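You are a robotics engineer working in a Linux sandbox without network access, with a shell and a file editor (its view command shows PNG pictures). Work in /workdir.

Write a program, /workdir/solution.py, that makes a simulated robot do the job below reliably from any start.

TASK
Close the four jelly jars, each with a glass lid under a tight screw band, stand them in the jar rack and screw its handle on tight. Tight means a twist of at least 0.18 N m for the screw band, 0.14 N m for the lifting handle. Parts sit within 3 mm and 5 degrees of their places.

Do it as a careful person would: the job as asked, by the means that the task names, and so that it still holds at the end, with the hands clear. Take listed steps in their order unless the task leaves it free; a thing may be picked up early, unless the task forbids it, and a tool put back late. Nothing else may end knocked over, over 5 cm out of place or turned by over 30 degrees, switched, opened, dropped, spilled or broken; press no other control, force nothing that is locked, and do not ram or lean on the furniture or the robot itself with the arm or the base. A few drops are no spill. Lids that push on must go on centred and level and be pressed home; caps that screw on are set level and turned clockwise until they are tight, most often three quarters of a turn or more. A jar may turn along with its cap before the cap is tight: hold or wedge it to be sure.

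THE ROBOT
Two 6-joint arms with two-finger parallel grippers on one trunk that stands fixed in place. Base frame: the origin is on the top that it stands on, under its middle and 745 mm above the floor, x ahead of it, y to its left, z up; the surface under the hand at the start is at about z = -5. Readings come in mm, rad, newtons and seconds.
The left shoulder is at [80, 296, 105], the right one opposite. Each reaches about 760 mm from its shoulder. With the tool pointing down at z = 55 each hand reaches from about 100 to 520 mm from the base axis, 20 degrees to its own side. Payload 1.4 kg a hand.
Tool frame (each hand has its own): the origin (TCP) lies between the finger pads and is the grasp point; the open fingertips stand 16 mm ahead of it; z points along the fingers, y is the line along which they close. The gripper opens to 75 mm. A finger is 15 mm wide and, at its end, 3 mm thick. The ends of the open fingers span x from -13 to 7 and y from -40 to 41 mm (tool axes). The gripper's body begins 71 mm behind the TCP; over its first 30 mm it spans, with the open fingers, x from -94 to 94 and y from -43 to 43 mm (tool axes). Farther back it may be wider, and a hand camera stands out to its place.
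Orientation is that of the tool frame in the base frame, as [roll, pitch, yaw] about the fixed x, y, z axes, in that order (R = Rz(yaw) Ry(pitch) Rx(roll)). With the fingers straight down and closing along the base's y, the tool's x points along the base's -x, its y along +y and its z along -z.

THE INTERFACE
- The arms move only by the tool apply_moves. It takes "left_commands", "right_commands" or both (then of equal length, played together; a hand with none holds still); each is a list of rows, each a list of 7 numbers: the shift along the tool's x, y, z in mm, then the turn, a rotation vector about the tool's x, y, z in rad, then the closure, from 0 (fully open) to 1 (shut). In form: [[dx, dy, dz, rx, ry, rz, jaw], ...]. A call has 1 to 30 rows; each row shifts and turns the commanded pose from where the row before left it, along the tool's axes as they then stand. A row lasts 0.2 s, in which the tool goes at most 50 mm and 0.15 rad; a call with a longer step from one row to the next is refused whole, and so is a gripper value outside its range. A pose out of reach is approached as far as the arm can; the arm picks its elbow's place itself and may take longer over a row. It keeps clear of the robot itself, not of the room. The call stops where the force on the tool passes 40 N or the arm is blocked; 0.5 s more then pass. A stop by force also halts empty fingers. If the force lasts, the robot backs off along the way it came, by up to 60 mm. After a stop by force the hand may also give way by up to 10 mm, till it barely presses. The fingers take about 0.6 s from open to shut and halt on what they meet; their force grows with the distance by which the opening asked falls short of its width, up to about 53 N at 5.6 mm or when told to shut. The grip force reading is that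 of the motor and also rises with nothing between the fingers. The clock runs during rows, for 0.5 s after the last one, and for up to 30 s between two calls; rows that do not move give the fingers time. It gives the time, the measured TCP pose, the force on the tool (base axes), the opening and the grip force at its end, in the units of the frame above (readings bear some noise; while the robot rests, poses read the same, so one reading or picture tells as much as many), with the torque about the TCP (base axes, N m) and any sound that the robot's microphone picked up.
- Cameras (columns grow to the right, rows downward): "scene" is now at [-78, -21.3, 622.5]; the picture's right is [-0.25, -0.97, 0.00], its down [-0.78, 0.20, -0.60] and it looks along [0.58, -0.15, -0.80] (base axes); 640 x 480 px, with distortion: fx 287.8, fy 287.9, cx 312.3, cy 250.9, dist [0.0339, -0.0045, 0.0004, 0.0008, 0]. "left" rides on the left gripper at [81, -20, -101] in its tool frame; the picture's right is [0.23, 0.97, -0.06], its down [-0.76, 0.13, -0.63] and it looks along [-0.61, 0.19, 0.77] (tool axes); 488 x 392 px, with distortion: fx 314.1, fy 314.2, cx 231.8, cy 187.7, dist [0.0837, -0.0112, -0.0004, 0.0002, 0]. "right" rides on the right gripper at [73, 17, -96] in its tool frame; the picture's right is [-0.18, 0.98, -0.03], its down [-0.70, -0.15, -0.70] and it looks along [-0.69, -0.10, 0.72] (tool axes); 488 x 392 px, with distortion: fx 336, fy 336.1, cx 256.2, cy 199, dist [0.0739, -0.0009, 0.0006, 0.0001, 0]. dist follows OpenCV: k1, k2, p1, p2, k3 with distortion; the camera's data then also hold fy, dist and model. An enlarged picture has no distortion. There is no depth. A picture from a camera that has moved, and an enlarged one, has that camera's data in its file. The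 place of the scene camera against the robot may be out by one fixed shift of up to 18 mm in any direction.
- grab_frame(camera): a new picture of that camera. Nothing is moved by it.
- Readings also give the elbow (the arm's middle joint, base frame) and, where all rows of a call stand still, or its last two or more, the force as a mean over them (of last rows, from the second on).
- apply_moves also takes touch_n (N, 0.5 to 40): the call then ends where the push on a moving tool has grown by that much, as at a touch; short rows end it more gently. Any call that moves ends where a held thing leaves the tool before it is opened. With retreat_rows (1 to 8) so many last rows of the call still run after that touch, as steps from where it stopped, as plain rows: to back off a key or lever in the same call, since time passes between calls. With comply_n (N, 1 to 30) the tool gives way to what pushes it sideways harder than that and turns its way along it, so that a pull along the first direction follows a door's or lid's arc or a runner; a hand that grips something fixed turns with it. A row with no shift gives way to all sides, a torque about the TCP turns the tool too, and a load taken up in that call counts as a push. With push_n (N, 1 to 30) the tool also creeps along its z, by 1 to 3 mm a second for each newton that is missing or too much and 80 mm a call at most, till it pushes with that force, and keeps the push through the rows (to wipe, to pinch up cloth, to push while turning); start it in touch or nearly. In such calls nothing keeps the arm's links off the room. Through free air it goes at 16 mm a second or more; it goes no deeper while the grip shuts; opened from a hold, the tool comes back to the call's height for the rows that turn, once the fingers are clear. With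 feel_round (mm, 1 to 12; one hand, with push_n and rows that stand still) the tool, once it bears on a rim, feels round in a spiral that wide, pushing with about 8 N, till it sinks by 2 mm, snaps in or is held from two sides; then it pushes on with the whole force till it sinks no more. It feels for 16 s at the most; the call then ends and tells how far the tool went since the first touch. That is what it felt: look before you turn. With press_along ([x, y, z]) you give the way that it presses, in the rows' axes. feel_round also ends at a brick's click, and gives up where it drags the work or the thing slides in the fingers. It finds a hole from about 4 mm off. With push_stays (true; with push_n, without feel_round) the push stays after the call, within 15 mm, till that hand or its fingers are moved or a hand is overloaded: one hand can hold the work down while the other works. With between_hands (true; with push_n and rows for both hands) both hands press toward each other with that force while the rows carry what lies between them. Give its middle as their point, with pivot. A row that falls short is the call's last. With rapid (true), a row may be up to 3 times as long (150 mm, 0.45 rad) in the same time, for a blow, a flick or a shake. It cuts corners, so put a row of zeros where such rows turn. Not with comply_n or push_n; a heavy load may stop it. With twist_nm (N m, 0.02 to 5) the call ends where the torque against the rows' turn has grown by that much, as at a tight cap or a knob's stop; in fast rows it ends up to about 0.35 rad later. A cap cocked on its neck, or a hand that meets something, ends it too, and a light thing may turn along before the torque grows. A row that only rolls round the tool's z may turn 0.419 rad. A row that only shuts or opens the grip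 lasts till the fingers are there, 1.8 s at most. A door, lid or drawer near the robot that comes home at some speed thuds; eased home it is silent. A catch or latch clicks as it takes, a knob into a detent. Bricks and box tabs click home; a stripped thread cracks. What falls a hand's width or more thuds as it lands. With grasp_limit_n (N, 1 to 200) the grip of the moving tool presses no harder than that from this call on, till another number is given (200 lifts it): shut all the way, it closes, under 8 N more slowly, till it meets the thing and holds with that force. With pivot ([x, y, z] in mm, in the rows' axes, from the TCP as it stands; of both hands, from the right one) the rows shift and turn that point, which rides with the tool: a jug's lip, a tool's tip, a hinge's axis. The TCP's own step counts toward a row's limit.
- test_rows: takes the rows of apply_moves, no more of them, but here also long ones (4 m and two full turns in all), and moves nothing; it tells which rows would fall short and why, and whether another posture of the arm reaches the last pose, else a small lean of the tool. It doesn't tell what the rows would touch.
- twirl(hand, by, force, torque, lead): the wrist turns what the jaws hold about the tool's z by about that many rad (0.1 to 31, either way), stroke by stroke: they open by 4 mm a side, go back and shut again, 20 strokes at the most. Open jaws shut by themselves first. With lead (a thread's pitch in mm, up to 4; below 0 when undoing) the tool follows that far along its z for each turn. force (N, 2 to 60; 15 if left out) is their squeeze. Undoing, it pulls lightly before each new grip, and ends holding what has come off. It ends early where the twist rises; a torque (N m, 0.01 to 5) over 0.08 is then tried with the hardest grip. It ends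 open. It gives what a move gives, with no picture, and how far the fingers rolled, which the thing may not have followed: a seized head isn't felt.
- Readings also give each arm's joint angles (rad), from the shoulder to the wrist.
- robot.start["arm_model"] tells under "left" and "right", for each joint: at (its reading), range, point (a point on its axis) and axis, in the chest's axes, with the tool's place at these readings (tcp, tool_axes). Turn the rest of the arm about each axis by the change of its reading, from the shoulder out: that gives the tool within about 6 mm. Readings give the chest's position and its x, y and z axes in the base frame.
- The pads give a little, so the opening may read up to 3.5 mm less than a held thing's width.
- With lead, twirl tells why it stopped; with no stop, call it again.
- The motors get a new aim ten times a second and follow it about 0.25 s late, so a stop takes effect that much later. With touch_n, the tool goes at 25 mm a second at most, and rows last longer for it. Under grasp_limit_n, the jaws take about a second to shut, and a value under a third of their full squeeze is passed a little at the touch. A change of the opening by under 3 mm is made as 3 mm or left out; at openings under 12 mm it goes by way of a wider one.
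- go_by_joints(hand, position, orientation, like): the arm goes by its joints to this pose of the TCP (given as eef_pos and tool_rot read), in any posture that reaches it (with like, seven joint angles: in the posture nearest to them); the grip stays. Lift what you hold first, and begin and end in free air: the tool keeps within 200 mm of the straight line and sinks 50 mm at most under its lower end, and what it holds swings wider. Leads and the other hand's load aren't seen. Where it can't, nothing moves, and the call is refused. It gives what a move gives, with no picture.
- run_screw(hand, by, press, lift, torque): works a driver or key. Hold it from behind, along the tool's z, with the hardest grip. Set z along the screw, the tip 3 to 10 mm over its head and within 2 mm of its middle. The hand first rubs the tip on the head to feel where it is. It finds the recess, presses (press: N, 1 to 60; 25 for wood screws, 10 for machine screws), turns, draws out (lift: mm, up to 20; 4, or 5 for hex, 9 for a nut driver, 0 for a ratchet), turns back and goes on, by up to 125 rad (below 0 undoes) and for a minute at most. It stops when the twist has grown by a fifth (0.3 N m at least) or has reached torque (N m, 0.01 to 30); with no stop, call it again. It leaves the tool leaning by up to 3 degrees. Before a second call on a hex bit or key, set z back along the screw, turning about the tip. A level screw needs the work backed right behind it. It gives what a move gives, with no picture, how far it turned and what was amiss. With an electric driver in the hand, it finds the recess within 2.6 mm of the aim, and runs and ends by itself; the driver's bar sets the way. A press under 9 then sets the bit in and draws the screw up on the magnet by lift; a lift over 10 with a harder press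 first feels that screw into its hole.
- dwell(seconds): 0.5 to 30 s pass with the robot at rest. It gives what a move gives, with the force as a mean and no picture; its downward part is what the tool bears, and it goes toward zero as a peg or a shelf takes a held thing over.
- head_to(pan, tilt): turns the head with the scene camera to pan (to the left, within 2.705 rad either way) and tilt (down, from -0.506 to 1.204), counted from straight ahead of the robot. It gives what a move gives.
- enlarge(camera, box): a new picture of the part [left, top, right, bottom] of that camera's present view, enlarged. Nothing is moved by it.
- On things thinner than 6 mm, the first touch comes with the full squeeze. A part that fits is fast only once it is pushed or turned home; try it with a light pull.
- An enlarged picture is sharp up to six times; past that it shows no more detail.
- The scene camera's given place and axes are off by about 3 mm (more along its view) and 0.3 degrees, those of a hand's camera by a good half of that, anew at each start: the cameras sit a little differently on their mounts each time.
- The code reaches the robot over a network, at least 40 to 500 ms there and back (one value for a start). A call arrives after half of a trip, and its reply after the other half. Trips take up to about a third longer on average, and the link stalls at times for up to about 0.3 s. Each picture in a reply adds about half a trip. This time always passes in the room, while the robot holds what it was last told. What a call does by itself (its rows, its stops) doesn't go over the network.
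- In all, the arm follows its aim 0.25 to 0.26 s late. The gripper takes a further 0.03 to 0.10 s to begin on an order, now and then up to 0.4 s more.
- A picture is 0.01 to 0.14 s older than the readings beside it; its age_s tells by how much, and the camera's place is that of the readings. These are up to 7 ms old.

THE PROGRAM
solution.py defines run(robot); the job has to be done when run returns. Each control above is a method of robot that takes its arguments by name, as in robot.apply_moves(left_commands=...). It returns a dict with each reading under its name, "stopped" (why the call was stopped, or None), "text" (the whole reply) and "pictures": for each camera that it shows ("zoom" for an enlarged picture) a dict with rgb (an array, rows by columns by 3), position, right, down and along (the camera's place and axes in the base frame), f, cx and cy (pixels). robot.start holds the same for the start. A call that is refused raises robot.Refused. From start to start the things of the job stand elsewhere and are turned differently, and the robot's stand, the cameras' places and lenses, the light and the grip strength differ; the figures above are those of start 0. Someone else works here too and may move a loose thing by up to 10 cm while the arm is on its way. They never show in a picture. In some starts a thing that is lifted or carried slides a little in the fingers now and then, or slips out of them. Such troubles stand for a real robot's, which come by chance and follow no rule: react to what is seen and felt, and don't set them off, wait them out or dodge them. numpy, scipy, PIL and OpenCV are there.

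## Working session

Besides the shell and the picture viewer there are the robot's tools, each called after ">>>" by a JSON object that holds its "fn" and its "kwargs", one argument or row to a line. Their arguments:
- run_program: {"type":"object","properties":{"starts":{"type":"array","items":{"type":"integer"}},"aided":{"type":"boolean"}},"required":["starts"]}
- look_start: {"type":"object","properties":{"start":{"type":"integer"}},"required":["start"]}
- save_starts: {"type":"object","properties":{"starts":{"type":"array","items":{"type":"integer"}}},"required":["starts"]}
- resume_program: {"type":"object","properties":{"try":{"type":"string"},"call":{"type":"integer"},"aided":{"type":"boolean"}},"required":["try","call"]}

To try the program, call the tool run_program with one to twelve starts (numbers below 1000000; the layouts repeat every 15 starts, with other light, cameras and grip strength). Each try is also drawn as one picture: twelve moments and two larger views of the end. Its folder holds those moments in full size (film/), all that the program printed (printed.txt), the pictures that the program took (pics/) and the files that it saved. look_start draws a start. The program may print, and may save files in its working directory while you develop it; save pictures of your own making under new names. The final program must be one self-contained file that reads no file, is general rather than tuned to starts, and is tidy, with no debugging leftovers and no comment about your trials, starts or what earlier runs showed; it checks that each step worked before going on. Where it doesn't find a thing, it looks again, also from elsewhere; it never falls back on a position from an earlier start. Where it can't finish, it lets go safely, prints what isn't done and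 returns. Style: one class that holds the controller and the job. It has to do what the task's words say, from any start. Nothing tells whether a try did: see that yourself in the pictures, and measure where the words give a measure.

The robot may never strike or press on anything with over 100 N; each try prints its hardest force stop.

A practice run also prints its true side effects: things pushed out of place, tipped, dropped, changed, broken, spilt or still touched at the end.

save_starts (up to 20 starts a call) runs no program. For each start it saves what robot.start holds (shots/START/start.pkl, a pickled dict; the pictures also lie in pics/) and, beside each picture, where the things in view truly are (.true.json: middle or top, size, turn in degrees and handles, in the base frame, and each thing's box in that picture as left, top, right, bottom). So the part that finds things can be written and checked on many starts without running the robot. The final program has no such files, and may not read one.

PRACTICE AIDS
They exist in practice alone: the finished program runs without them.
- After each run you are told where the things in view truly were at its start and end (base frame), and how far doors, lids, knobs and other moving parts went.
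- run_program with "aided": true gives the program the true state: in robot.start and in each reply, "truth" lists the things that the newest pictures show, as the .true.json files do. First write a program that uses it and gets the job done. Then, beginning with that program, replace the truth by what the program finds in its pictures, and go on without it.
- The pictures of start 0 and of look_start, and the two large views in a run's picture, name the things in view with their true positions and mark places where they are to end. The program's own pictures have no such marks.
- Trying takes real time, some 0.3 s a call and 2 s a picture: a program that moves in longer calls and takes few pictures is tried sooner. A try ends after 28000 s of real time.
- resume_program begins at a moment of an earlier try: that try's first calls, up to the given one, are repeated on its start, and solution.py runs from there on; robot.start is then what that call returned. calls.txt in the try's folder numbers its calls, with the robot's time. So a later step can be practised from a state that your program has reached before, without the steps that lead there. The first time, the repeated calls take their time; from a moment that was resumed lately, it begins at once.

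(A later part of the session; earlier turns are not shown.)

View /workdir/tmp/m.png

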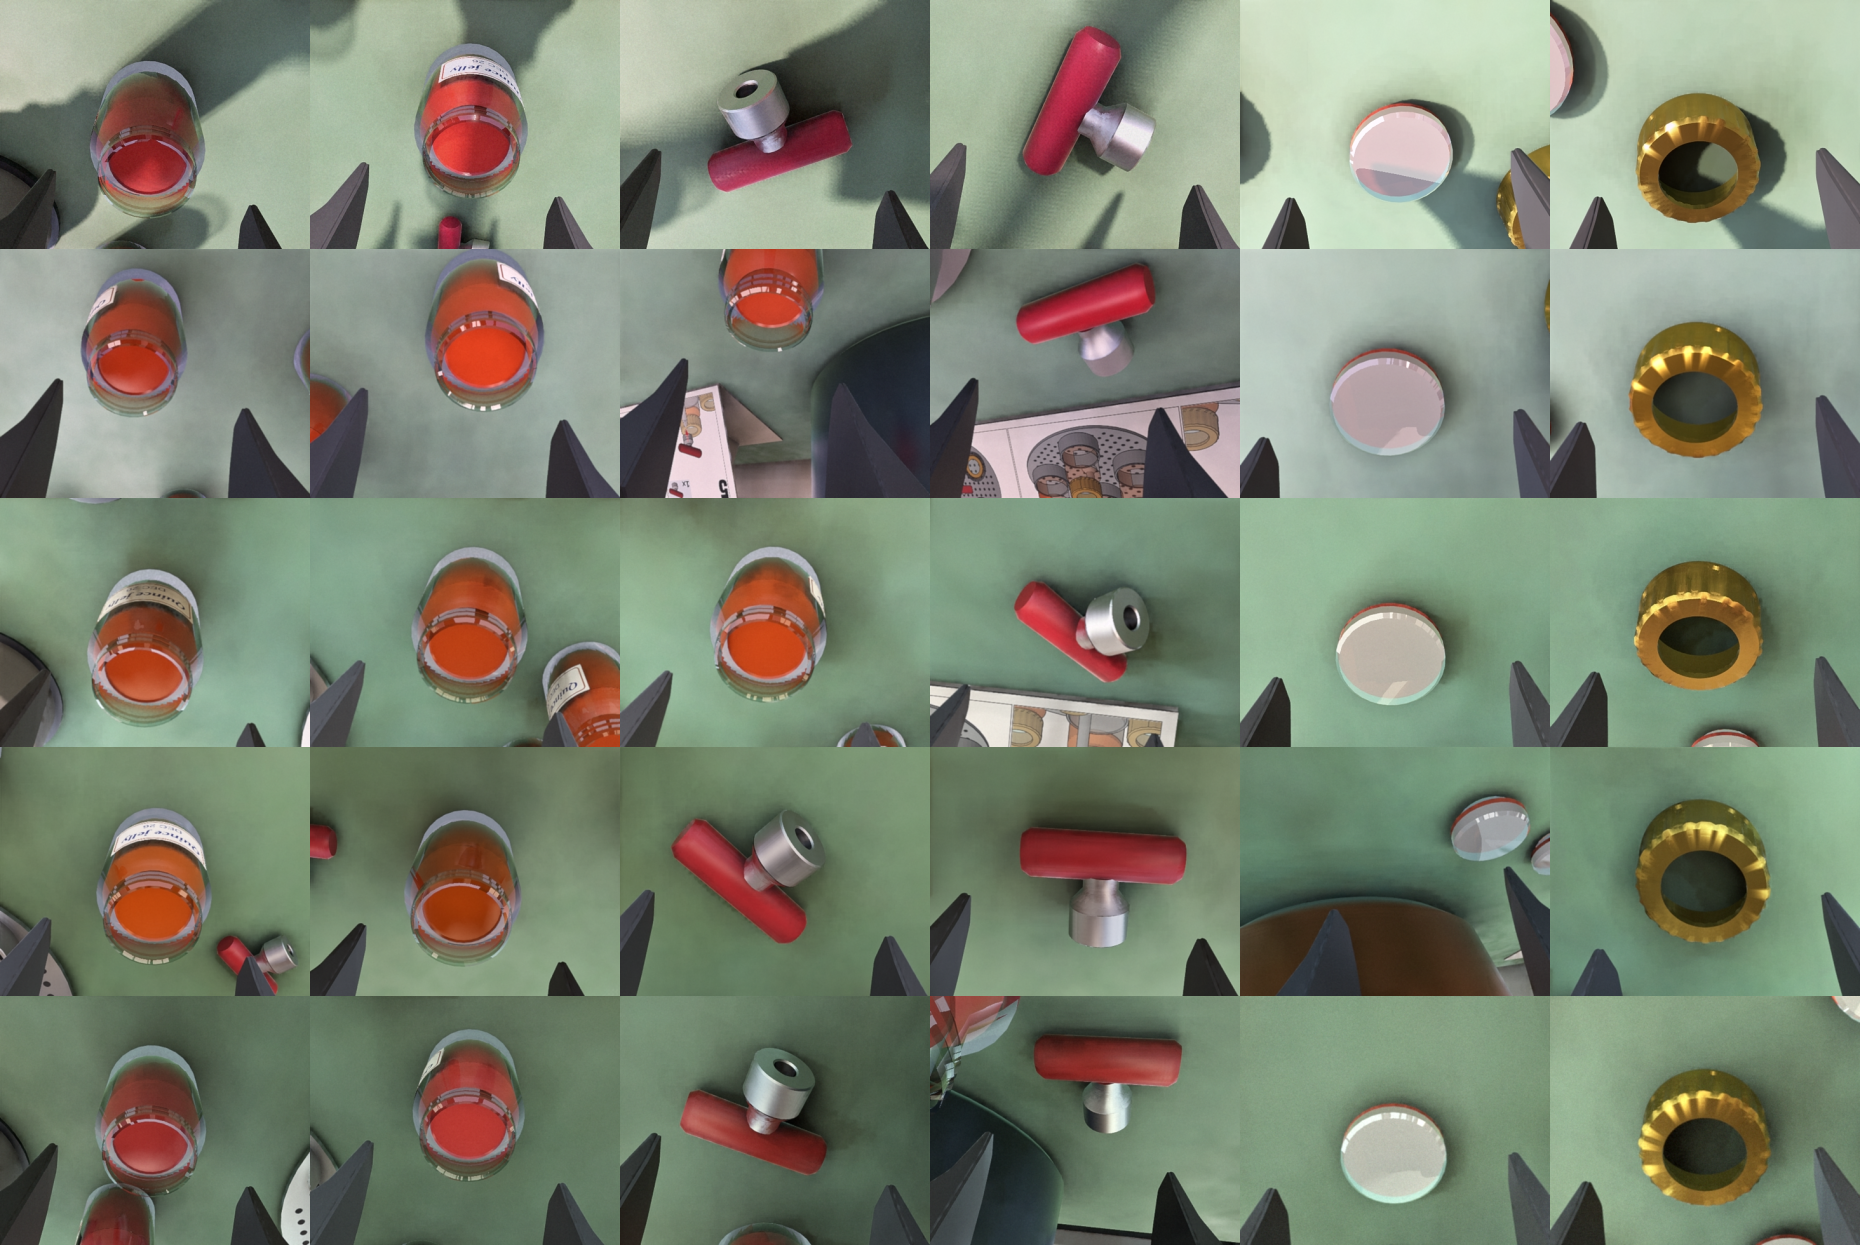

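```bash
cd /workdir && ls && ls dev tools runs | head -80 && wc -l dev/*.py
```

```text
__pycache__
dev
pics
runs
shots
solution.py
start0
tmp
tools
dev:
00_head.py
10_arm.py
20_plan.py
30_cam.py
40_find.py
45_fit.py
debug.py
x_run.py
x_survey.py

runs:
002_start1
003_start1
004_start0
005_start12
005_start4
005_start7
006_start4
007_start4
008_start4
009_start4
010_start4
012_start4
013_start34
014_start34
014_start40
015_start30
015_start31
015_start32
015_start33
015_start35
015_start36
015_start37
015_start38
015_start39
015_start41
015_start42
015_start43

tools:
ana.py
base.py
base2.py
build.sh
ed.py
kin.py
lat.py
mont.py
off.py
  161 dev/00_head.py
  120 dev/10_arm.py
  140 dev/20_plan.py
  199 dev/30_cam.py
  230 dev/40_find.py
   63 dev/45_fit.py
   47 dev/debug.py
   16 dev/x_run.py
    3 dev/x_survey.py
  979 total
```

```bash
cd /workdir && cat dev/00_head.py dev/10_arm.py
```

```text
"""Close four jelly jars, stand them in the jar rack and screw the rack's handle on.

Lengths are in mm and angles in rad.  Poses are 4 x 4 matrices, often stacked.  The world
frame has the axes of the robot's base and z = 0 on the table.
"""
import itertools
from types import SimpleNamespace

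import cv2
import numpy as np
from numpy.linalg import inv, norm
from scipy.optimize import least_squares
from scipy.spatial import cKDTree
from scipy.spatial.transform import Rotation

X, Y, Z = 0, 1, 2
DEG = np.pi / 180

# The robot.
SIDES = {"left": -1, "right": 1}
JOINT_MIN = np.array([-2.583, -1.536, 0.6, -1.536, 0.25, -2.059])
JOINT_MAX = np.array([3.019, 2.059, 2.9, 1.536, 2.9, 2.059])
PARKED = np.array([0.0, -0.55, 1.52, 0.55, np.pi / 2, 0.0])
DOWN = np.diag([-1.0, 1.0, -1.0, 1.0])
FULL_OPENING = 75.0

# The rack.
PLATE_RADIUS, PLATE_TOP = 110.0, 4.0
HOLE_PITCH = 13.25
RING_OFFSET, RING_HEIGHT = 49.5, 23.5
POST_TOP = 131.0

# Radius and height of each kind of thing.
SIZES = {"jar": (28.0, 82.0), "lid": (21.5, 15.0), "band": (26.0, 21.0), "handle": (31.0, 42.0),
         "rack": (PLATE_RADIUS, PLATE_TOP + RING_HEIGHT)}
FINGER_SECTIONS = [((-2, 8), (-0.5, 4), 17), ((-70, 11), (-0.5, 27), -60)]
OPEN, LIDDED, BANDED, THREADED, TIGHT, RACKED = range(6)
BAR_HEIGHT = 34.0
HEAD_PANS = (0.0, -0.65, 0.65)
COUNTS = {"jar": 4, "lid": 4, "band": 4, "handle": 1}
CLUTTER_HEIGHT = 270.0
CELL = 10.0
CELLS = np.moveaxis(np.mgrid[-100:1000:CELL, -1100:1100:CELL, 0:1][..., 0], 0, -1)


def shift(x=0.0, y=0.0, z=0.0):
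    """Translations; the arguments broadcast."""
    x, y, z = np.broadcast_arrays(x, y, z)
    pose = np.tile(np.eye(4), x.shape + (1, 1))
    pose[..., X, 3], pose[..., Y, 3], pose[..., Z, 3] = x, y, z
    return pose


def shift_to(points):
    return shift(*np.moveaxis(np.asarray(points, float), -1, 0))


def turn(axis, angle):
    """Rotations about a coordinate axis."""
    pose = np.tile(np.eye(4), np.shape(angle) + (1, 1))
    a, b = (axis + 1) % 3, (axis + 2) % 3
    pose[..., a, a] = pose[..., b, b] = np.cos(angle)
    pose[..., b, a], pose[..., a, b] = np.sin(angle), -np.sin(angle)
    return pose


def pose_of(rotation, position):
    pose = shift_to(position)
    pose[..., :3, :3] = rotation.as_matrix()
    return pose


def rotation_vector(pose):
    return Rotation.from_matrix(pose[..., :3, :3]).as_rotvec()


def origin(pose):
    return pose[..., :3, 3]


def moved(pose, points):
    """Points (n x 3) given in each of the poses, in the poses' parent frame."""
    return np.asarray(points, float) @ np.swapaxes(pose[..., :3, :3], -1, -2) + origin(pose)[..., None, :]


def round_angles(count):
    return np.arange(count) * 2 * np.pi / count


def circle(radius, height=0.0, count=48):
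    angles = round_angles(count)
    return np.stack([radius * np.cos(angles), radius * np.sin(angles), np.full(count, height)], -1)


def surround(radius, height):
    """Points just outside the outline of an upright cylinder that is seen from above and from +x."""
    points = circle(radius, count=20)
    points[:, Z] = height * np.clip(0.5 - points[:, X] / radius, 0, 1)
    return points


# The handle on its side, against the point of the table under its bar; the nut points along x.
HANDLE_LYING = shift(z=8) @ turn(Y, -99 * DEG) @ shift(z=-BAR_HEIGHT)

# For a first search: a thing's colour, its least share, the least contrast, points on the thing and round it.
TEMPLATES = {
    "jar": ("red", 0.2, 0.66, np.vstack([surround(19, 56), surround(9, 50) + (0, 0, 8), circle(13, 69, 8)]),
            surround(35, 84)),
    "handle": ("red", 0.45, 0.68, np.array([(0, y, 9) for y in range(-24, 25, 6)] + [(26, y, 12) for y in (-6, 0, 6)]),
               np.array([(-16, y, 8) for y in range(-24, 25, 8)] + [(-26, y, 12) for y in (-6, 0, 6)]
                        + [(x, side * y, 8) for x, y in ((0, 38), (16, 30), (17, 22)) for side in (-1, 1)])),
    "band": ("gold", 0.55, 0.7, circle(21, 20, 20), surround(33, 21)),
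    "lid": ("pale", 0.7, 0.82, np.vstack([circle(7, 14, 6), circle(16, 14, 14)]), surround(29, 15)),
}


def rims(*sizes):
    """Points on circles round the z axis, each given by radius and height."""
    return np.vstack([circle(radius, height, 72) for radius, height in sizes])


# For measuring: convex bodies whose outlines show as edges, each with the mix of log colours that falls
# across its outline (None: any change of colour).
REDNESS, GOLDNESS = (1.0, -1.0, 0.0), (0.8, 0.0, -0.8)
EDGES = {
    "jar": [(rims((25.7, 5), (25.7, 54), (18.6, 66)), REDNESS), (rims((18.6, 69.5)), None),
            (rims((26.5, 0), (28, 2), (28, 55)), None)],
    "lid": [(rims((21.4, 6), (21.4, 13), (19.5, 15)), None), (rims((19.5, 15)), None)],
    "band": [(rims((25.3, 0), (25.3, 19.5), (24, 21)), GOLDNESS), (rims((16.26, 21)), None)],
    "handle": [(moved(shift(z=BAR_HEIGHT) @ turn(X, np.pi / 2), rims((6, -30), (8, -28), (8, 28), (6, 30))), REDNESS),
               (rims((12, 0), (12, 14)), None)],
}


class JarJob:
    """Controls both arms and the cameras, and does the job.  A step that fails raises RuntimeError."""

    def __init__(self, robot):
        self.robot = robot
        self.reading = robot.start
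        self.random = np.random.default_rng(0)
        self.lenses = {name: self.lens(picture) for name, picture in robot.start["pictures"].items()}
        self.arms = [self.new_arm(name) for name in SIDES]
        self.scene_shift = np.zeros(3)
        self.table_colours = {}
        self.on_table = np.zeros(CELLS.shape[:2], bool)
        self.things = []
        self.unseen_height = SIZES["jar"][1]
        self.rack = None
        self.clutter = np.zeros((0, 4))

    def new_arm(self, name):
        command = self.read_pose(name)
        mount = inv(command) @ self.lenses[name].given
        return SimpleNamespace(
            name=name, side=SIDES[name], command=command, opening=FULL_OPENING, width=FULL_OPENING,
            offsets=np.zeros(6), base_shift=np.zeros(3), given_mount=mount, mount=mount, load=None, load_pose=None)

    def other(self, arm):
        return self.arms[arm is self.arms[0]]

    # ---------------------------------------------------------------- kinematics

    @staticmethod
    def base(arm):
        return np.array([60.0, -300.0 * arm.side, 105.0]) + arm.base_shift

    def links(self, arm, joints):
        """World poses of upper arm, forearm, wrist and tool at these joint angles."""
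        q, side = np.moveaxis(joints, -1, 0), arm.side
        upper = shift_to(self.base(arm)) @ turn(Z, side * q[0]) @ shift(20) @ turn(Y, q[1])
        fore = upper @ shift(z=264) @ turn(Y, q[2])
        wrist = fore @ shift(-60, 0, 245) @ turn(Y, q[3]) @ shift(z=73.7)
        tool = wrist @ turn(X, side * (q[4] - np.pi / 2)) @ turn(Z, side * q[5]) @ shift(44, 0, 166.6)
        return upper, fore, wrist, tool

    def angles(self, arm, poses):
        """Joint angles for world poses of the tool, without regard to their limits."""
        wrist = origin(poses @ shift(-44, 0, -166.6)) - self.base(arm)
        heading = np.arctan2(wrist[..., Y], wrist[..., X])
        local = turn(Z, -heading) @ poses
        pitch = (np.arctan2(local[..., X, Z], local[..., Z, Z]) + 1) % (2 * np.pi) - 1
        lean = np.arcsin(np.clip(-local[..., Y, Z], -1, 1))
        roll = np.arctan2(local[..., Y, X], local[..., Y, Y])
        out = np.hypot(wrist[..., X], wrist[..., Y]) - 20 - 73.7 * np.sin(pitch)
        up = wrist[..., Z] - 73.7 * np.cos(pitch)
        upper, fore, crank = 264.0, np.hypot(60, 245), np.arctan2(60, 245)
        bend = np.arccos(np.clip((out ** 2 + up ** 2 - upper ** 2 - fore ** 2) / (2 * upper * fore), -1, 1))
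        shoulder = np.arctan2(out, up) - np.arctan2(fore * np.sin(bend), upper + fore * np.cos(bend))
        return np.stack([arm.side * heading, shoulder, bend + crank, pitch - shoulder - bend - crank,
                         np.pi / 2 + arm.side * lean, arm.side * roll], -1)

    def solve(self, arm, poses):
        """True joint angles for world poses of the tool; NaN where they are out of reach."""
        joints = self.angles(arm, poses)
        return np.where(self.joint_room(arm, joints)[..., None] > 0.015, joints, np.nan)

    @staticmethod
    def joint_room(arm, joints):
        motors = joints - arm.offsets
        return np.minimum(motors - JOINT_MIN, JOINT_MAX - motors).min(-1)

    def read_pose(self, name):
        rotation = Rotation.from_euler("xyz", self.reading[name + "_tool_rot"])
        return pose_of(rotation, self.reading[name + "_eef_pos"])

    def joints(self, arm, read_pose=None):
        """True joint angles, now or where the motors read that pose."""
        read_pose = self.read_pose(arm.name) if read_pose is None else read_pose
        return self.angles(arm, shift_to(arm.base_shift) @ read_pose) + arm.offsets

    def tool(self, arm, read_pose=None):
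        """True world pose of the tool, now or where the motors read that pose."""
        return self.links(arm, self.joints(arm, read_pose))[-1]

    # ---------------------------------------------------------------- moving

    def send(self, arm, steps, **options):
        """One call of apply_moves; returns why the robot stopped, if it did."""
        rows = [[*map(float, step), float(1 - arm.opening / FULL_OPENING)] for step in steps]
        self.reading = self.robot.apply_moves(**{arm.name + "_commands": rows}, **options)
        arm.width = self.reading[arm.name + "_grip_width"]
        if self.reading["stopped"]:
            arm.command = self.read_pose(arm.name)
        return self.reading["stopped"]

    def play(self, arm, joints, **options):
        """Drive through rows of true joint angles; returns why the robot stopped, if it did."""
        commands = shift_to(-arm.base_shift) @ self.links(arm, joints - arm.offsets)[-1]
        for first in range(0, len(commands), 30):
            part = commands[first:first + 30]
            steps = inv(np.concatenate([[arm.command], part[:-1]])) @ part
            arm.command = part[-1]
            stopped = self.send(arm, np.hstack([origin(steps), rotation_vector(steps)]), **options)
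            if stopped:
                return stopped
        return None

    def timed(self, arm, path, speed):
        """Rows along a finely sampled path of joint angles, eased at both ends; speed 1 is the limit."""
        poses = self.links(arm, path)[-1]
        steps = inv(poses[:-1]) @ poses[1:]
        effort = np.maximum(norm(origin(steps), axis=1) / 50, norm(rotation_vector(steps), axis=1) / 0.15)
        clock = np.concatenate([[0], np.cumsum(effort / speed + 1e-6)])
        ticks = np.linspace(0, clock[-1], int(clock[-1]) + 2)
        ticks = np.sort([*ticks[1:], 0.3 * ticks[1], ticks[-1] - 0.3 * ticks[1]])
        return np.stack([np.interp(ticks, clock, column) for column in path.T], -1)

    def follow(self, arm, legs, speed):
        stopped = self.play(arm, np.concatenate([self.timed(arm, leg, speed) for leg in legs]))
        if stopped:
            raise RuntimeError(f"the {arm.name} arm was stopped ({stopped})")

    def straight(self, arm, goal, speed=0.4):
        """Move the tool along a straight line."""
        start = self.tool(arm, arm.command)
        step, share = inv(start) @ goal, np.linspace(0, 1, 21)[:, None]
        poses = start @ pose_of(Rotation.from_rotvec(share * rotation_vector(step)), share * origin(step))
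        path = self.angles(arm, poses)
        if self.joint_room(arm, path).min() < -0.04 or np.abs(np.diff(path, axis=0)).max() > 0.3:
            raise RuntimeError(f"a straight move is out of the {arm.name} arm's reach")
        self.follow(arm, [path], speed)

    def settle(self, arm, goal, within=0.4):
        """Move to a pose in free air and take out what the soft joints fall short."""
        self.straight(arm, goal)
        for _ in range(3):
            error = inv(goal) @ self.tool(arm)
            if norm(origin(error)) < within and norm(rotation_vector(error)) < 2 * within * DEG:
                break
            arm.command = self.read_pose(arm.name)
            self.straight(arm, goal)

    def set_fingers(self, arm, opening, force=200):
        arm.opening = min(opening, FULL_OPENING)
        self.send(arm, np.zeros((2, 6)), grasp_limit_n=force)

    def park(self, arm):
        if np.abs(self.joints(arm) - PARKED).max() > 0.2:
            self.travel(arm, PARKED)
```

```bash
cd /workdir && cat dev/20_plan.py dev/30_cam.py
```

```text
    # ---------------------------------------------------------------- keeping clear

    @staticmethod
    def hand_spheres(arm, width):
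        """Rows of x, y, z and radius that fill the hand, in the tool frame; the fingers come first."""
        finger = [(3, 2, 12, 4), (2, 4, 0, 6), (-11, 4, -2, 5), (1, 6, -15, 7), (-23, 6, -16, 7), (0, 9, -32, 9),
                  (-18, 9, -32, 9), (-36, 9, -32, 9), (-3, 11, -56, 12), (-30, 11, -56, 12), (-54, 11, -56, 12)]
        spheres = [(x, side * (width / 2 + y), z, r) for x, y, z, r in finger for side in (-1, 1)]
        spheres += [(x, y, -88, 22) for x in (-75, -44, -13) for y in (-23, 23)]
        spheres += [(-44, 0, -130, 38), (-44, 0, -167, 42)]
        camera = origin(arm.mount) + (8, 0, -11)
        return np.array(spheres + [(*camera, 20), (20, camera[Y] / 2, -115, 13), (50, camera[Y], -115, 13)])

    @staticmethod
    def thing_spheres(thing):
        """Rows of x, y, z and radius that fill a thing, in its own frame."""
        if thing.kind == "handle":
            return np.array([(0, 0, 10, 14), (0, -22, 34, 9), (0, 0, 34, 9), (0, 22, 34, 9)], float)
        size = min(thing.height / 2, 13)
        rings = [circle(thing.radius - size + 1, z, 6) for z in {size, thing.height / 2, thing.height - size}]
        return np.insert(np.concatenate(rings), 3, size, axis=1)

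    def spheres(self, arm, joints, width=None, load=None):
        """World centres and radii of spheres that fill load, hand and arm, and how many may graze the table."""
        upper, fore, wrist, tool = self.links(arm, joints)
        hand = self.hand_spheres(arm, arm.width if width is None else width)
        thing, held = load or (arm.load, arm.load_pose)
        grazing = 16
        if thing:
            carried = self.thing_spheres(thing)
            hand = np.vstack([np.column_stack([moved(held, carried[:, :3]), carried[:, 3]]), hand])
            grazing += len(carried)
        parts = [(tool, hand), (wrist, np.array([(-42, 0, 0, 38), (-25, 0, -40, 42), (0, 0, -74, 45)])),
                 (fore, np.array([(-60, 0, z, 42) for z in (40, 95, 145, 195)])),
                 (upper, np.array([(0, 0, 205, 42), (0, 0, 264, 52)]))]
        centres = np.concatenate([moved(frame, rows[:, :3]) for frame, rows in parts], -2)
        return centres, np.concatenate([rows[:, 3] for _, rows in parts]), grazing

    def fixtures(self):
        """Upright cylinders, as rows of x, y, radius and top, round the head's pole and the arms' feet."""
        middle = (self.arms[0].base_shift + self.arms[1].base_shift)[:2] / 2
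        rows = [(*(middle - (28, 0)), 32, 250), (*middle, 55, 45)]
        for arm in self.arms:
            x, y, _ = self.base(arm)
            rows += [(x + 5, y, 55, 160), (x - 5, y - 70, 55, 22), (x - 5, y + 70, 55, 22)]
        return rows

    def obstacles(self, ignore=()):
        """Upright cylinders, as rows of x, y, radius and top, round everything on the table."""
        rows = self.fixtures()
        left_out = [*ignore, *(arm.load for arm in self.arms)]
        for thing in self.things:
            if not any(thing is other for other in left_out):
                x, y, z = self.middle(thing)
                standing = abs(thing.pose[Z, Z]) > 0.9
                radius = thing.radius if standing else np.hypot(thing.radius, thing.height / 2)
                rows.append((x, y, radius, z + thing.height / 2 if standing else 2 * z))
        x, y, _ = origin(self.rack)
        rows += [(x, y, PLATE_RADIUS, PLATE_TOP + RING_HEIGHT), (x, y, 7, POST_TOP)]
        return np.vstack([rows, self.clutter])

    def clearance(self, arm, joints, ignore=(), width=None, load=None, others_joints=PARKED, grazing=True):
        """Least distance from load, hand and arm to anything else, for each row of joint angles."""
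        centres, radii, low = self.spheres(arm, joints, width, load)
        cylinders = self.obstacles(ignore)
        aside = np.hypot(centres[..., None, X] - cylinders[:, 0], centres[..., None, Y] - cylinders[:, 1])
        aside, above = aside - cylinders[:, 2], centres[..., None, Z] - cylinders[:, 3]
        gaps = np.where((aside > 0) & (above > 0), np.hypot(aside, above), np.maximum(aside, above)).min(-1)
        gaps = np.minimum(gaps, centres[..., Z] - self.unseen_height + 25 * grazing * (np.arange(len(radii)) < low))
        other_centres, other_radii, _ = self.spheres(self.other(arm), others_joints, load=(None, None))
        distances, nearest = cKDTree(other_centres).query(centres, k=6)
        return (np.minimum(gaps, (distances - other_radii[nearest]).min(-1)) - radii).min(-1)

    def strain(self, arm, poses, **scene):
        """How awkward each candidate is; its poses lie along the last axis of the stack.  inf: impossible."""
        joints = self.solve(arm, poses)
        possible = np.isfinite(joints).all((-1, -2))
        cost = np.full(possible.shape, np.inf)
        if possible.any():
            joints = joints[possible]
            gap = self.clearance(arm, joints, **scene).min(-1)
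            room = self.joint_room(arm, joints).min(-1)
            wrist = ((joints[..., 4] - np.pi / 2) ** 2 + 0.25 * joints[..., 5] ** 2).mean(-1)
            cost[possible] = (np.where(gap > 1, (np.maximum(22 - gap, 0) / 6) ** 2, np.inf)
                              + (np.maximum(0.12 - room, 0) / 0.05) ** 2 + wrist)
        return cost

    def waypoints(self, arm, joints):
        """Joint angles of poses above and behind a pose, to pass through on the way to or from it."""
        pose = self.links(arm, joints)[-1]
        plane = shift_to(origin(pose)) @ turn(Z, arm.side * joints[0])
        up, back, pitch = np.array(list(itertools.product((0, 30, 60, 100, 150, 220), (0, 60, 150),
                                                          (0, 0.2, 0.4, 0.7)))).T
        found = self.solve(arm, plane @ shift(-back, 0, up) @ turn(Y, -pitch) @ inv(plane) @ pose)[1:]
        return np.vstack([joints, found[np.isfinite(found[:, 0])]])

    def travel(self, arm, goal, margin=25.0):
        """Go to joint angles or a pose by a short way that keeps clear of everything."""
        goal = self.solve(arm, goal) if goal.ndim == 2 else goal
        if np.isnan(goal).any():
            raise RuntimeError(f"a pose is out of the {arm.name} arm's reach")
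        start = self.joints(arm, arm.command)
        scene = dict(others_joints=self.joints(self.other(arm)), grazing=False)
        ends = np.array([start, goal])
        end_gaps, end_points = self.clearance(arm, ends, **scene), origin(self.links(arm, ends)[-1])
        levers = np.array([400, 400, 350, 250, 200, 100])

        def crowding(first, last):
            path = np.linspace(first, last, int(norm((last - first) * levers) / 20) + 2)
            gaps = self.clearance(arm, path, **scene)
            from_ends = norm(origin(self.links(arm, path)[-1])[:, None] - end_points, axis=-1)
            wanted = np.minimum(margin, (end_gaps + 0.2 * from_ends).min(-1))
            if (gaps < np.minimum(wanted - 3, wanted / 2)).any():
                return np.inf
            return 4 * np.maximum(wanted - gaps, 0).max() ** 2

        def tipping(joints):
            if not arm.load:
                return np.zeros(len(joints))
            return 3000 * (1 - (self.links(arm, joints)[-1] @ arm.load_pose)[:, Z, Z]) * (arm.load.kind == "jar")

        outs, ins = self.waypoints(arm, start), self.waypoints(arm, goal)
        lengths = ((norm((outs - start) * levers, axis=1) + tipping(outs))[:, None]
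                   + norm((outs[:, None] - ins) * levers, axis=2) * 0.9
                   + norm((ins - goal) * levers, axis=1) + tipping(ins))
        out_costs, in_costs, best, corners = {}, {}, np.inf, None
        for i, j in zip(*np.unravel_index(np.argsort(lengths, axis=None), lengths.shape)):
            if lengths[i, j] >= best:
                break
            if i not in out_costs:
                out_costs[i] = crowding(start, outs[i])
            if j not in in_costs:
                in_costs[j] = crowding(ins[j], goal)
            cost = lengths[i, j] + out_costs[i] + in_costs[j]
            if cost < best and (cost := cost + crowding(outs[i], ins[j])) < best:
                best, corners = cost, [start] + [outs[i]] * int(i > 0) + [ins[j]] * int(j > 0) + [goal]
        if corners is None:
            raise RuntimeError(f"there is no free way for the {arm.name} arm")
        self.follow(arm, [np.linspace(a, b, 41) for a, b in zip(corners, corners[1:])], 0.7 if arm.load else 0.88)

    # ---------------------------------------------------------------- cameras

    @staticmethod
    def lens(picture):
        """A picture with its camera's data; the camera's pose is as the robot gives it."""
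        axes = Rotation.from_matrix(np.transpose([picture["right"], picture["down"], picture["along"]]))
        given = pose_of(axes, picture["position"])
        return SimpleNamespace(
            rgb=picture["rgb"], size=np.array(picture["rgb"].shape[1::-1]), given=given, pose=given,
            focal=np.array([picture["f"], picture.get("fy", picture["f"])]),
            centre=np.array([picture["cx"], picture["cy"]]),
            distortion=np.array(picture.get("dist", np.zeros(5)), float))

    @staticmethod
    def project(view, points):
        local = (points - origin(view.pose)) @ view.pose[:3, :3]
        x, y = np.moveaxis(local[..., :2] / np.maximum(local[..., 2:], 1), -1, 0)
        k1, k2, p1, p2, _ = view.distortion
        r2 = np.minimum(x * x + y * y, 2.5)
        scale = 1 + k1 * r2 + k2 * r2 * r2 + np.clip(2 * (p1 * y + p2 * x), -0.1, 0.1)
        return view.centre + view.focal * np.stack([x * scale + p2 * r2, y * scale + p1 * r2], -1)

    @staticmethod
    def unproject(view, pixels, height):
        """Where the rays through pixels meet the level plane at that height."""
        flat = ((np.asarray(pixels, float) - view.centre) / view.focal).reshape(-1, 1, 2)
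        flat = cv2.undistortPoints(flat, np.eye(3), view.distortion)[:, 0]
        rays = np.insert(flat, 2, 1, axis=1) @ view.pose[:3, :3].T
        return origin(view.pose) + rays * (height - view.pose[Z, 3]) / np.minimum(rays[:, 2:], -1e-3)

    @staticmethod
    def sample(image, pixels):
        pixels = np.clip(pixels, -9, 9999).astype(np.float32)
        return cv2.remap(image, pixels, None, cv2.INTER_LINEAR, borderMode=cv2.BORDER_REPLICATE)

    def place_camera(self, view, arm):
        """Set a view's true world pose from the one given for it."""
        if arm:
            view.pose = self.tool(arm, view.given @ inv(arm.given_mount)) @ arm.mount
        else:
            view.pose = shift_to(self.scene_shift) @ view.given
        view.arm = arm
        return view

    def look(self, arm=None, point=None, radius=None):
        """A picture from a hand's camera or else the head's, enlarged to a ball round a point if one is given."""
        name = arm.name if arm else "scene"
        whole = self.lenses[name]
        if arm:
            whole.given = self.read_pose(name) @ arm.given_mount
        if point is not None:
            self.place_camera(whole, arm)
            ball = np.concatenate([np.roll(circle(radius, count=12), k, axis=1) for k in range(3)])
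            pixels = self.project(whole, point + ball)
            half = np.clip((np.ptp(pixels, axis=0) / whole.size).max(), 1 / 6, 1) * whole.size / 2
            middle = np.clip((pixels.min(0) + pixels.max(0)) / 2, half, whole.size - half)
            if half[0] < 0.46 * whole.size[0]:
                box = [int(value) for value in (*(middle - half), *(middle + half))]
                return self.place_camera(self.lens(self.robot.enlarge(camera=name, box=box)["pictures"]["zoom"]), arm)
        view = self.lens(self.robot.grab_frame(camera=name)["pictures"][name])
        whole.given = view.given
        return self.place_camera(view, arm)

    def turn_head(self, pan):
        self.reading = self.robot.head_to(pan=float(pan), tilt=0.95)
        return self.look()

    @staticmethod
    def log_colours(view, blur=0.7):
        return np.log(cv2.GaussianBlur(view.rgb.astype(np.float32), (0, 0), blur) + 8)

    # ---------------------------------------------------------------- the rack as a calibration target

    def plate_holes(self, view, centre):
        """Places of round dark spots, on the level plane through a point near the rack."""
        steps = np.arange(-170, 170, 0.5)
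        plane = np.dstack([*np.meshgrid(steps, steps), np.zeros((len(steps),) * 2)]) + centre
        image = np.log(self.sample(view.rgb.mean(2, dtype=np.float32), self.project(view, plane)) + 8)
        ticks = np.arange(-11, 12) * 0.5
        hole = np.clip(np.hypot(*np.meshgrid(ticks, ticks)) - 2.5, 0, 1).astype(np.float32)
        match = np.pad(cv2.matchTemplate(image, hole, cv2.TM_CCOEFF_NORMED), 11)
        depth = np.pad(cv2.matchTemplate(image, hole, cv2.TM_CCOEFF), 11) / (hole.var() * hole.size)
        i, j = np.nonzero((match == cv2.dilate(match, np.ones((11, 11)))) & (match > 0.72) & (depth > 0.2))
        fine = [self.peak_offset(match[i, j - 1], match[i, j], match[i, j + 1]),
                self.peak_offset(match[i - 1, j], match[i, j], match[i + 1, j])]
        return plane[i, j, :2] + 0.5 * np.transpose(fine)

    @staticmethod
    def peak_offset(before, peak, after):
        return 0.5 * (before - after) / np.minimum(before + after - 2 * peak, -1e-6)

    @staticmethod
    def lattice(spots):
        """The largest set of spots on one square grid, and their whole-number places on it."""
        tree = cKDTree(spots)
        pairs = tree.query_pairs(1.2 * HOLE_PITCH, output_type="ndarray")
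        best = (spots[:0], spots[:0])
        if len(pairs) < 12:
            return best
        sides = spots[pairs[:, 0]] - spots[pairs[:, 1]]
        angle = np.angle(np.exp(4j * np.arctan2(sides[:, Y], sides[:, X])).sum()) / 4
        padded = np.insert(spots, 2, 1, axis=1)
        for seed in np.argsort(-tree.query_ball_point(spots, 2.3 * HOLE_PITCH, return_length=True))[:4]:
            grid = (spots - spots[seed]) @ turn(Z, angle)[:2, :2] / np.median(norm(sides, axis=1))
            for reach in (2.3, 3.5, 5, 7, 10, 15, 15):
                good = (np.abs(grid - grid.round()).max(1) < (0.25 if reach < 10 else 0.12))
                good &= norm(grid, axis=1) < reach
                if good.sum() < 5:
                    break
                warp = cv2.findHomography(spots[good], grid[good].round())[0] if good.sum() > 14 else None
                if warp is None:
                    grid = padded @ np.linalg.lstsq(padded[good], grid[good].round(), rcond=None)[0]
                else:
                    grid = cv2.perspectiveTransform(spots[None], warp)[0]
            if good.sum() > len(best[0]):
                best = (spots[good], grid[good].round())
        return best

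    def see_rack(self, view, guess):
        """World pose of the middle of the rack's plate, turned as near the guess as may be, or None."""
        spots, grid = self.lattice(self.plate_holes(view, origin(guess)))
        warp = cv2.findHomography(grid, spots)[0] if len(spots) >= 25 else None
        if warp is None:
            return None
        greenness = self.log_colours(view) @ np.float32([-0.6, 1, -0.4])
        middles = np.array(list(itertools.product(range(-8, 9), repeat=2)))
        rims = []
        for radius in (PLATE_RADIUS - 4, PLATE_RADIUS + 5):
            rim = cv2.perspectiveTransform(circle(radius / HOLE_PITCH, count=60)[:, :2] + middles[:, None], warp)
            rims.append(self.sample(greenness, self.project(view, np.insert(rim, 2, guess[Z, 3], axis=2))))
        squares = ((grid - middles[:, None]) ** 2).sum(-1)
        scores = np.clip((rims[1] - rims[0]) / 0.1, 0, 1).sum(1) - 3 * ((squares > 53) | (squares < 1)).sum(1)
        second, first = np.argsort(scores)[-2:]
        if scores[first] < max(8, scores[second] + 3):
            return None
        holes = np.insert((grid - middles[first]) * HOLE_PITCH, 2, 0, axis=1)
        rays = moved(inv(view.pose), np.insert(spots, 2, guess[Z, 3], axis=1))
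        rays = rays[:, :2] / rays[:, 2:]
        _, rotation, position = cv2.solvePnP(holes, rays, np.eye(3), None, flags=cv2.SOLVEPNP_IPPE)
        for _ in range(2):
            misses = norm(cv2.projectPoints(holes, rotation, position, np.eye(3), None)[0][:, 0] - rays, axis=1)
            good = misses <= 2.5 * np.median(misses)
            rotation, position = cv2.solvePnPRefineLM(holes[good], rays[good], np.eye(3), None, rotation, position)
        poses = view.pose @ pose_of(Rotation.from_rotvec(rotation.ravel()), position.ravel()) @ turn(Z, round_angles(4))
        pose = poses[np.argmax(poses[:, :3, X] @ guess[:3, X])]
        return pose if pose[Z, Z] > 0.95 else None

    def viewpoints(self, arm, point, distances, gap):
        """Joint angles from which a hand's camera sees a point ahead of its fingers, and how good each is."""
        count = 30000
        slope, spin = self.random.uniform(0, 1.05, count), self.random.uniform(-np.pi, np.pi, (2, count))
        distance = self.random.uniform(*distances, count)
        gaze = shift_to(point) @ turn(Z, spin[0]) @ turn(Y, slope) @ DOWN @ turn(Z, spin[1]) @ shift(z=-distance)
        poses = gaze @ inv(shift_to(origin(arm.mount)) @ turn(Y, -30 * DEG))
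        joints = self.solve(arm, poses)
        fit = (self.joint_room(arm, joints) > 0.08) & (np.abs(joints[:, 4] - np.pi / 2) < 0.55)
        chosen = np.flatnonzero(fit & (poses[:, Z, Z] < -0.6))[:500]
        chosen = chosen[self.clearance(arm, joints[chosen], grazing=False) > gap]
        return joints[chosen], np.cos(slope[chosen]) * distances[0] / distance[chosen]

    def calibrate(self, arm):
        """Find an arm's joint offsets, its base and its camera's mount from views of the rack."""
        tried, sightings = [], []
        while len(sightings) < 7 and len(tried) < 14:
            joints, merit = self.viewpoints(arm, origin(self.rack), (220, 520), 30 if sightings else 60)
            if not len(joints):
                break
            if tried:
                merit = merit * norm((joints[:, None] - tried) * (1, 1, 1, 1, 2, 1), axis=2).min(1)
            tried.append(joints[np.argmax(merit)])
            self.travel(arm, tried[-1], margin=35 if sightings else 60)
            view = self.look(arm, origin(self.rack), 125 if sightings else 175)
            seen = self.see_rack(view, self.rack)
            if seen is not None:
                self.colours(view)
                sightings.append((view.given @ inv(arm.given_mount), inv(view.pose) @ seen))
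                misses = self.fit_arm(arm, sightings)
                if len(sightings) > 3 and misses.max() > 8:
                    del sightings[np.argmax(misses)]
                    self.fit_arm(arm, sightings)
        if len(sightings) < 4:
            raise RuntimeError(f"the {arm.name} camera doesn't find the rack")

    def fit_arm(self, arm, sightings):
        """Fit an arm's errors to sightings of the rack; returns how badly each agrees."""
        read_poses, racks = map(np.array, zip(*sightings))
        spreads = np.concatenate([np.array([0.5, 0.8, 0.8, 4, 4, 4]) * DEG, [15, 15, 12], [1.5] * 3, [0.2 * DEG] * 3])

        def misses(values):
            errors = values * spreads
            arm.offsets, arm.base_shift = errors[:6], errors[6:9]
            arm.mount = arm.given_mount @ pose_of(Rotation.from_rotvec(errors[12:]), errors[9:12])
            miss = inv(self.rack) @ self.tool(arm, read_poses) @ arm.mount @ racks
            return np.hstack([origin(miss) / 0.5, rotation_vector(miss) / (0.15 * DEG)])

        fitted = least_squares(lambda values: np.append(misses(values), values), np.zeros(15),
                               loss="soft_l1", f_scale=3)
        return norm(misses(fitted.x), axis=1)
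```

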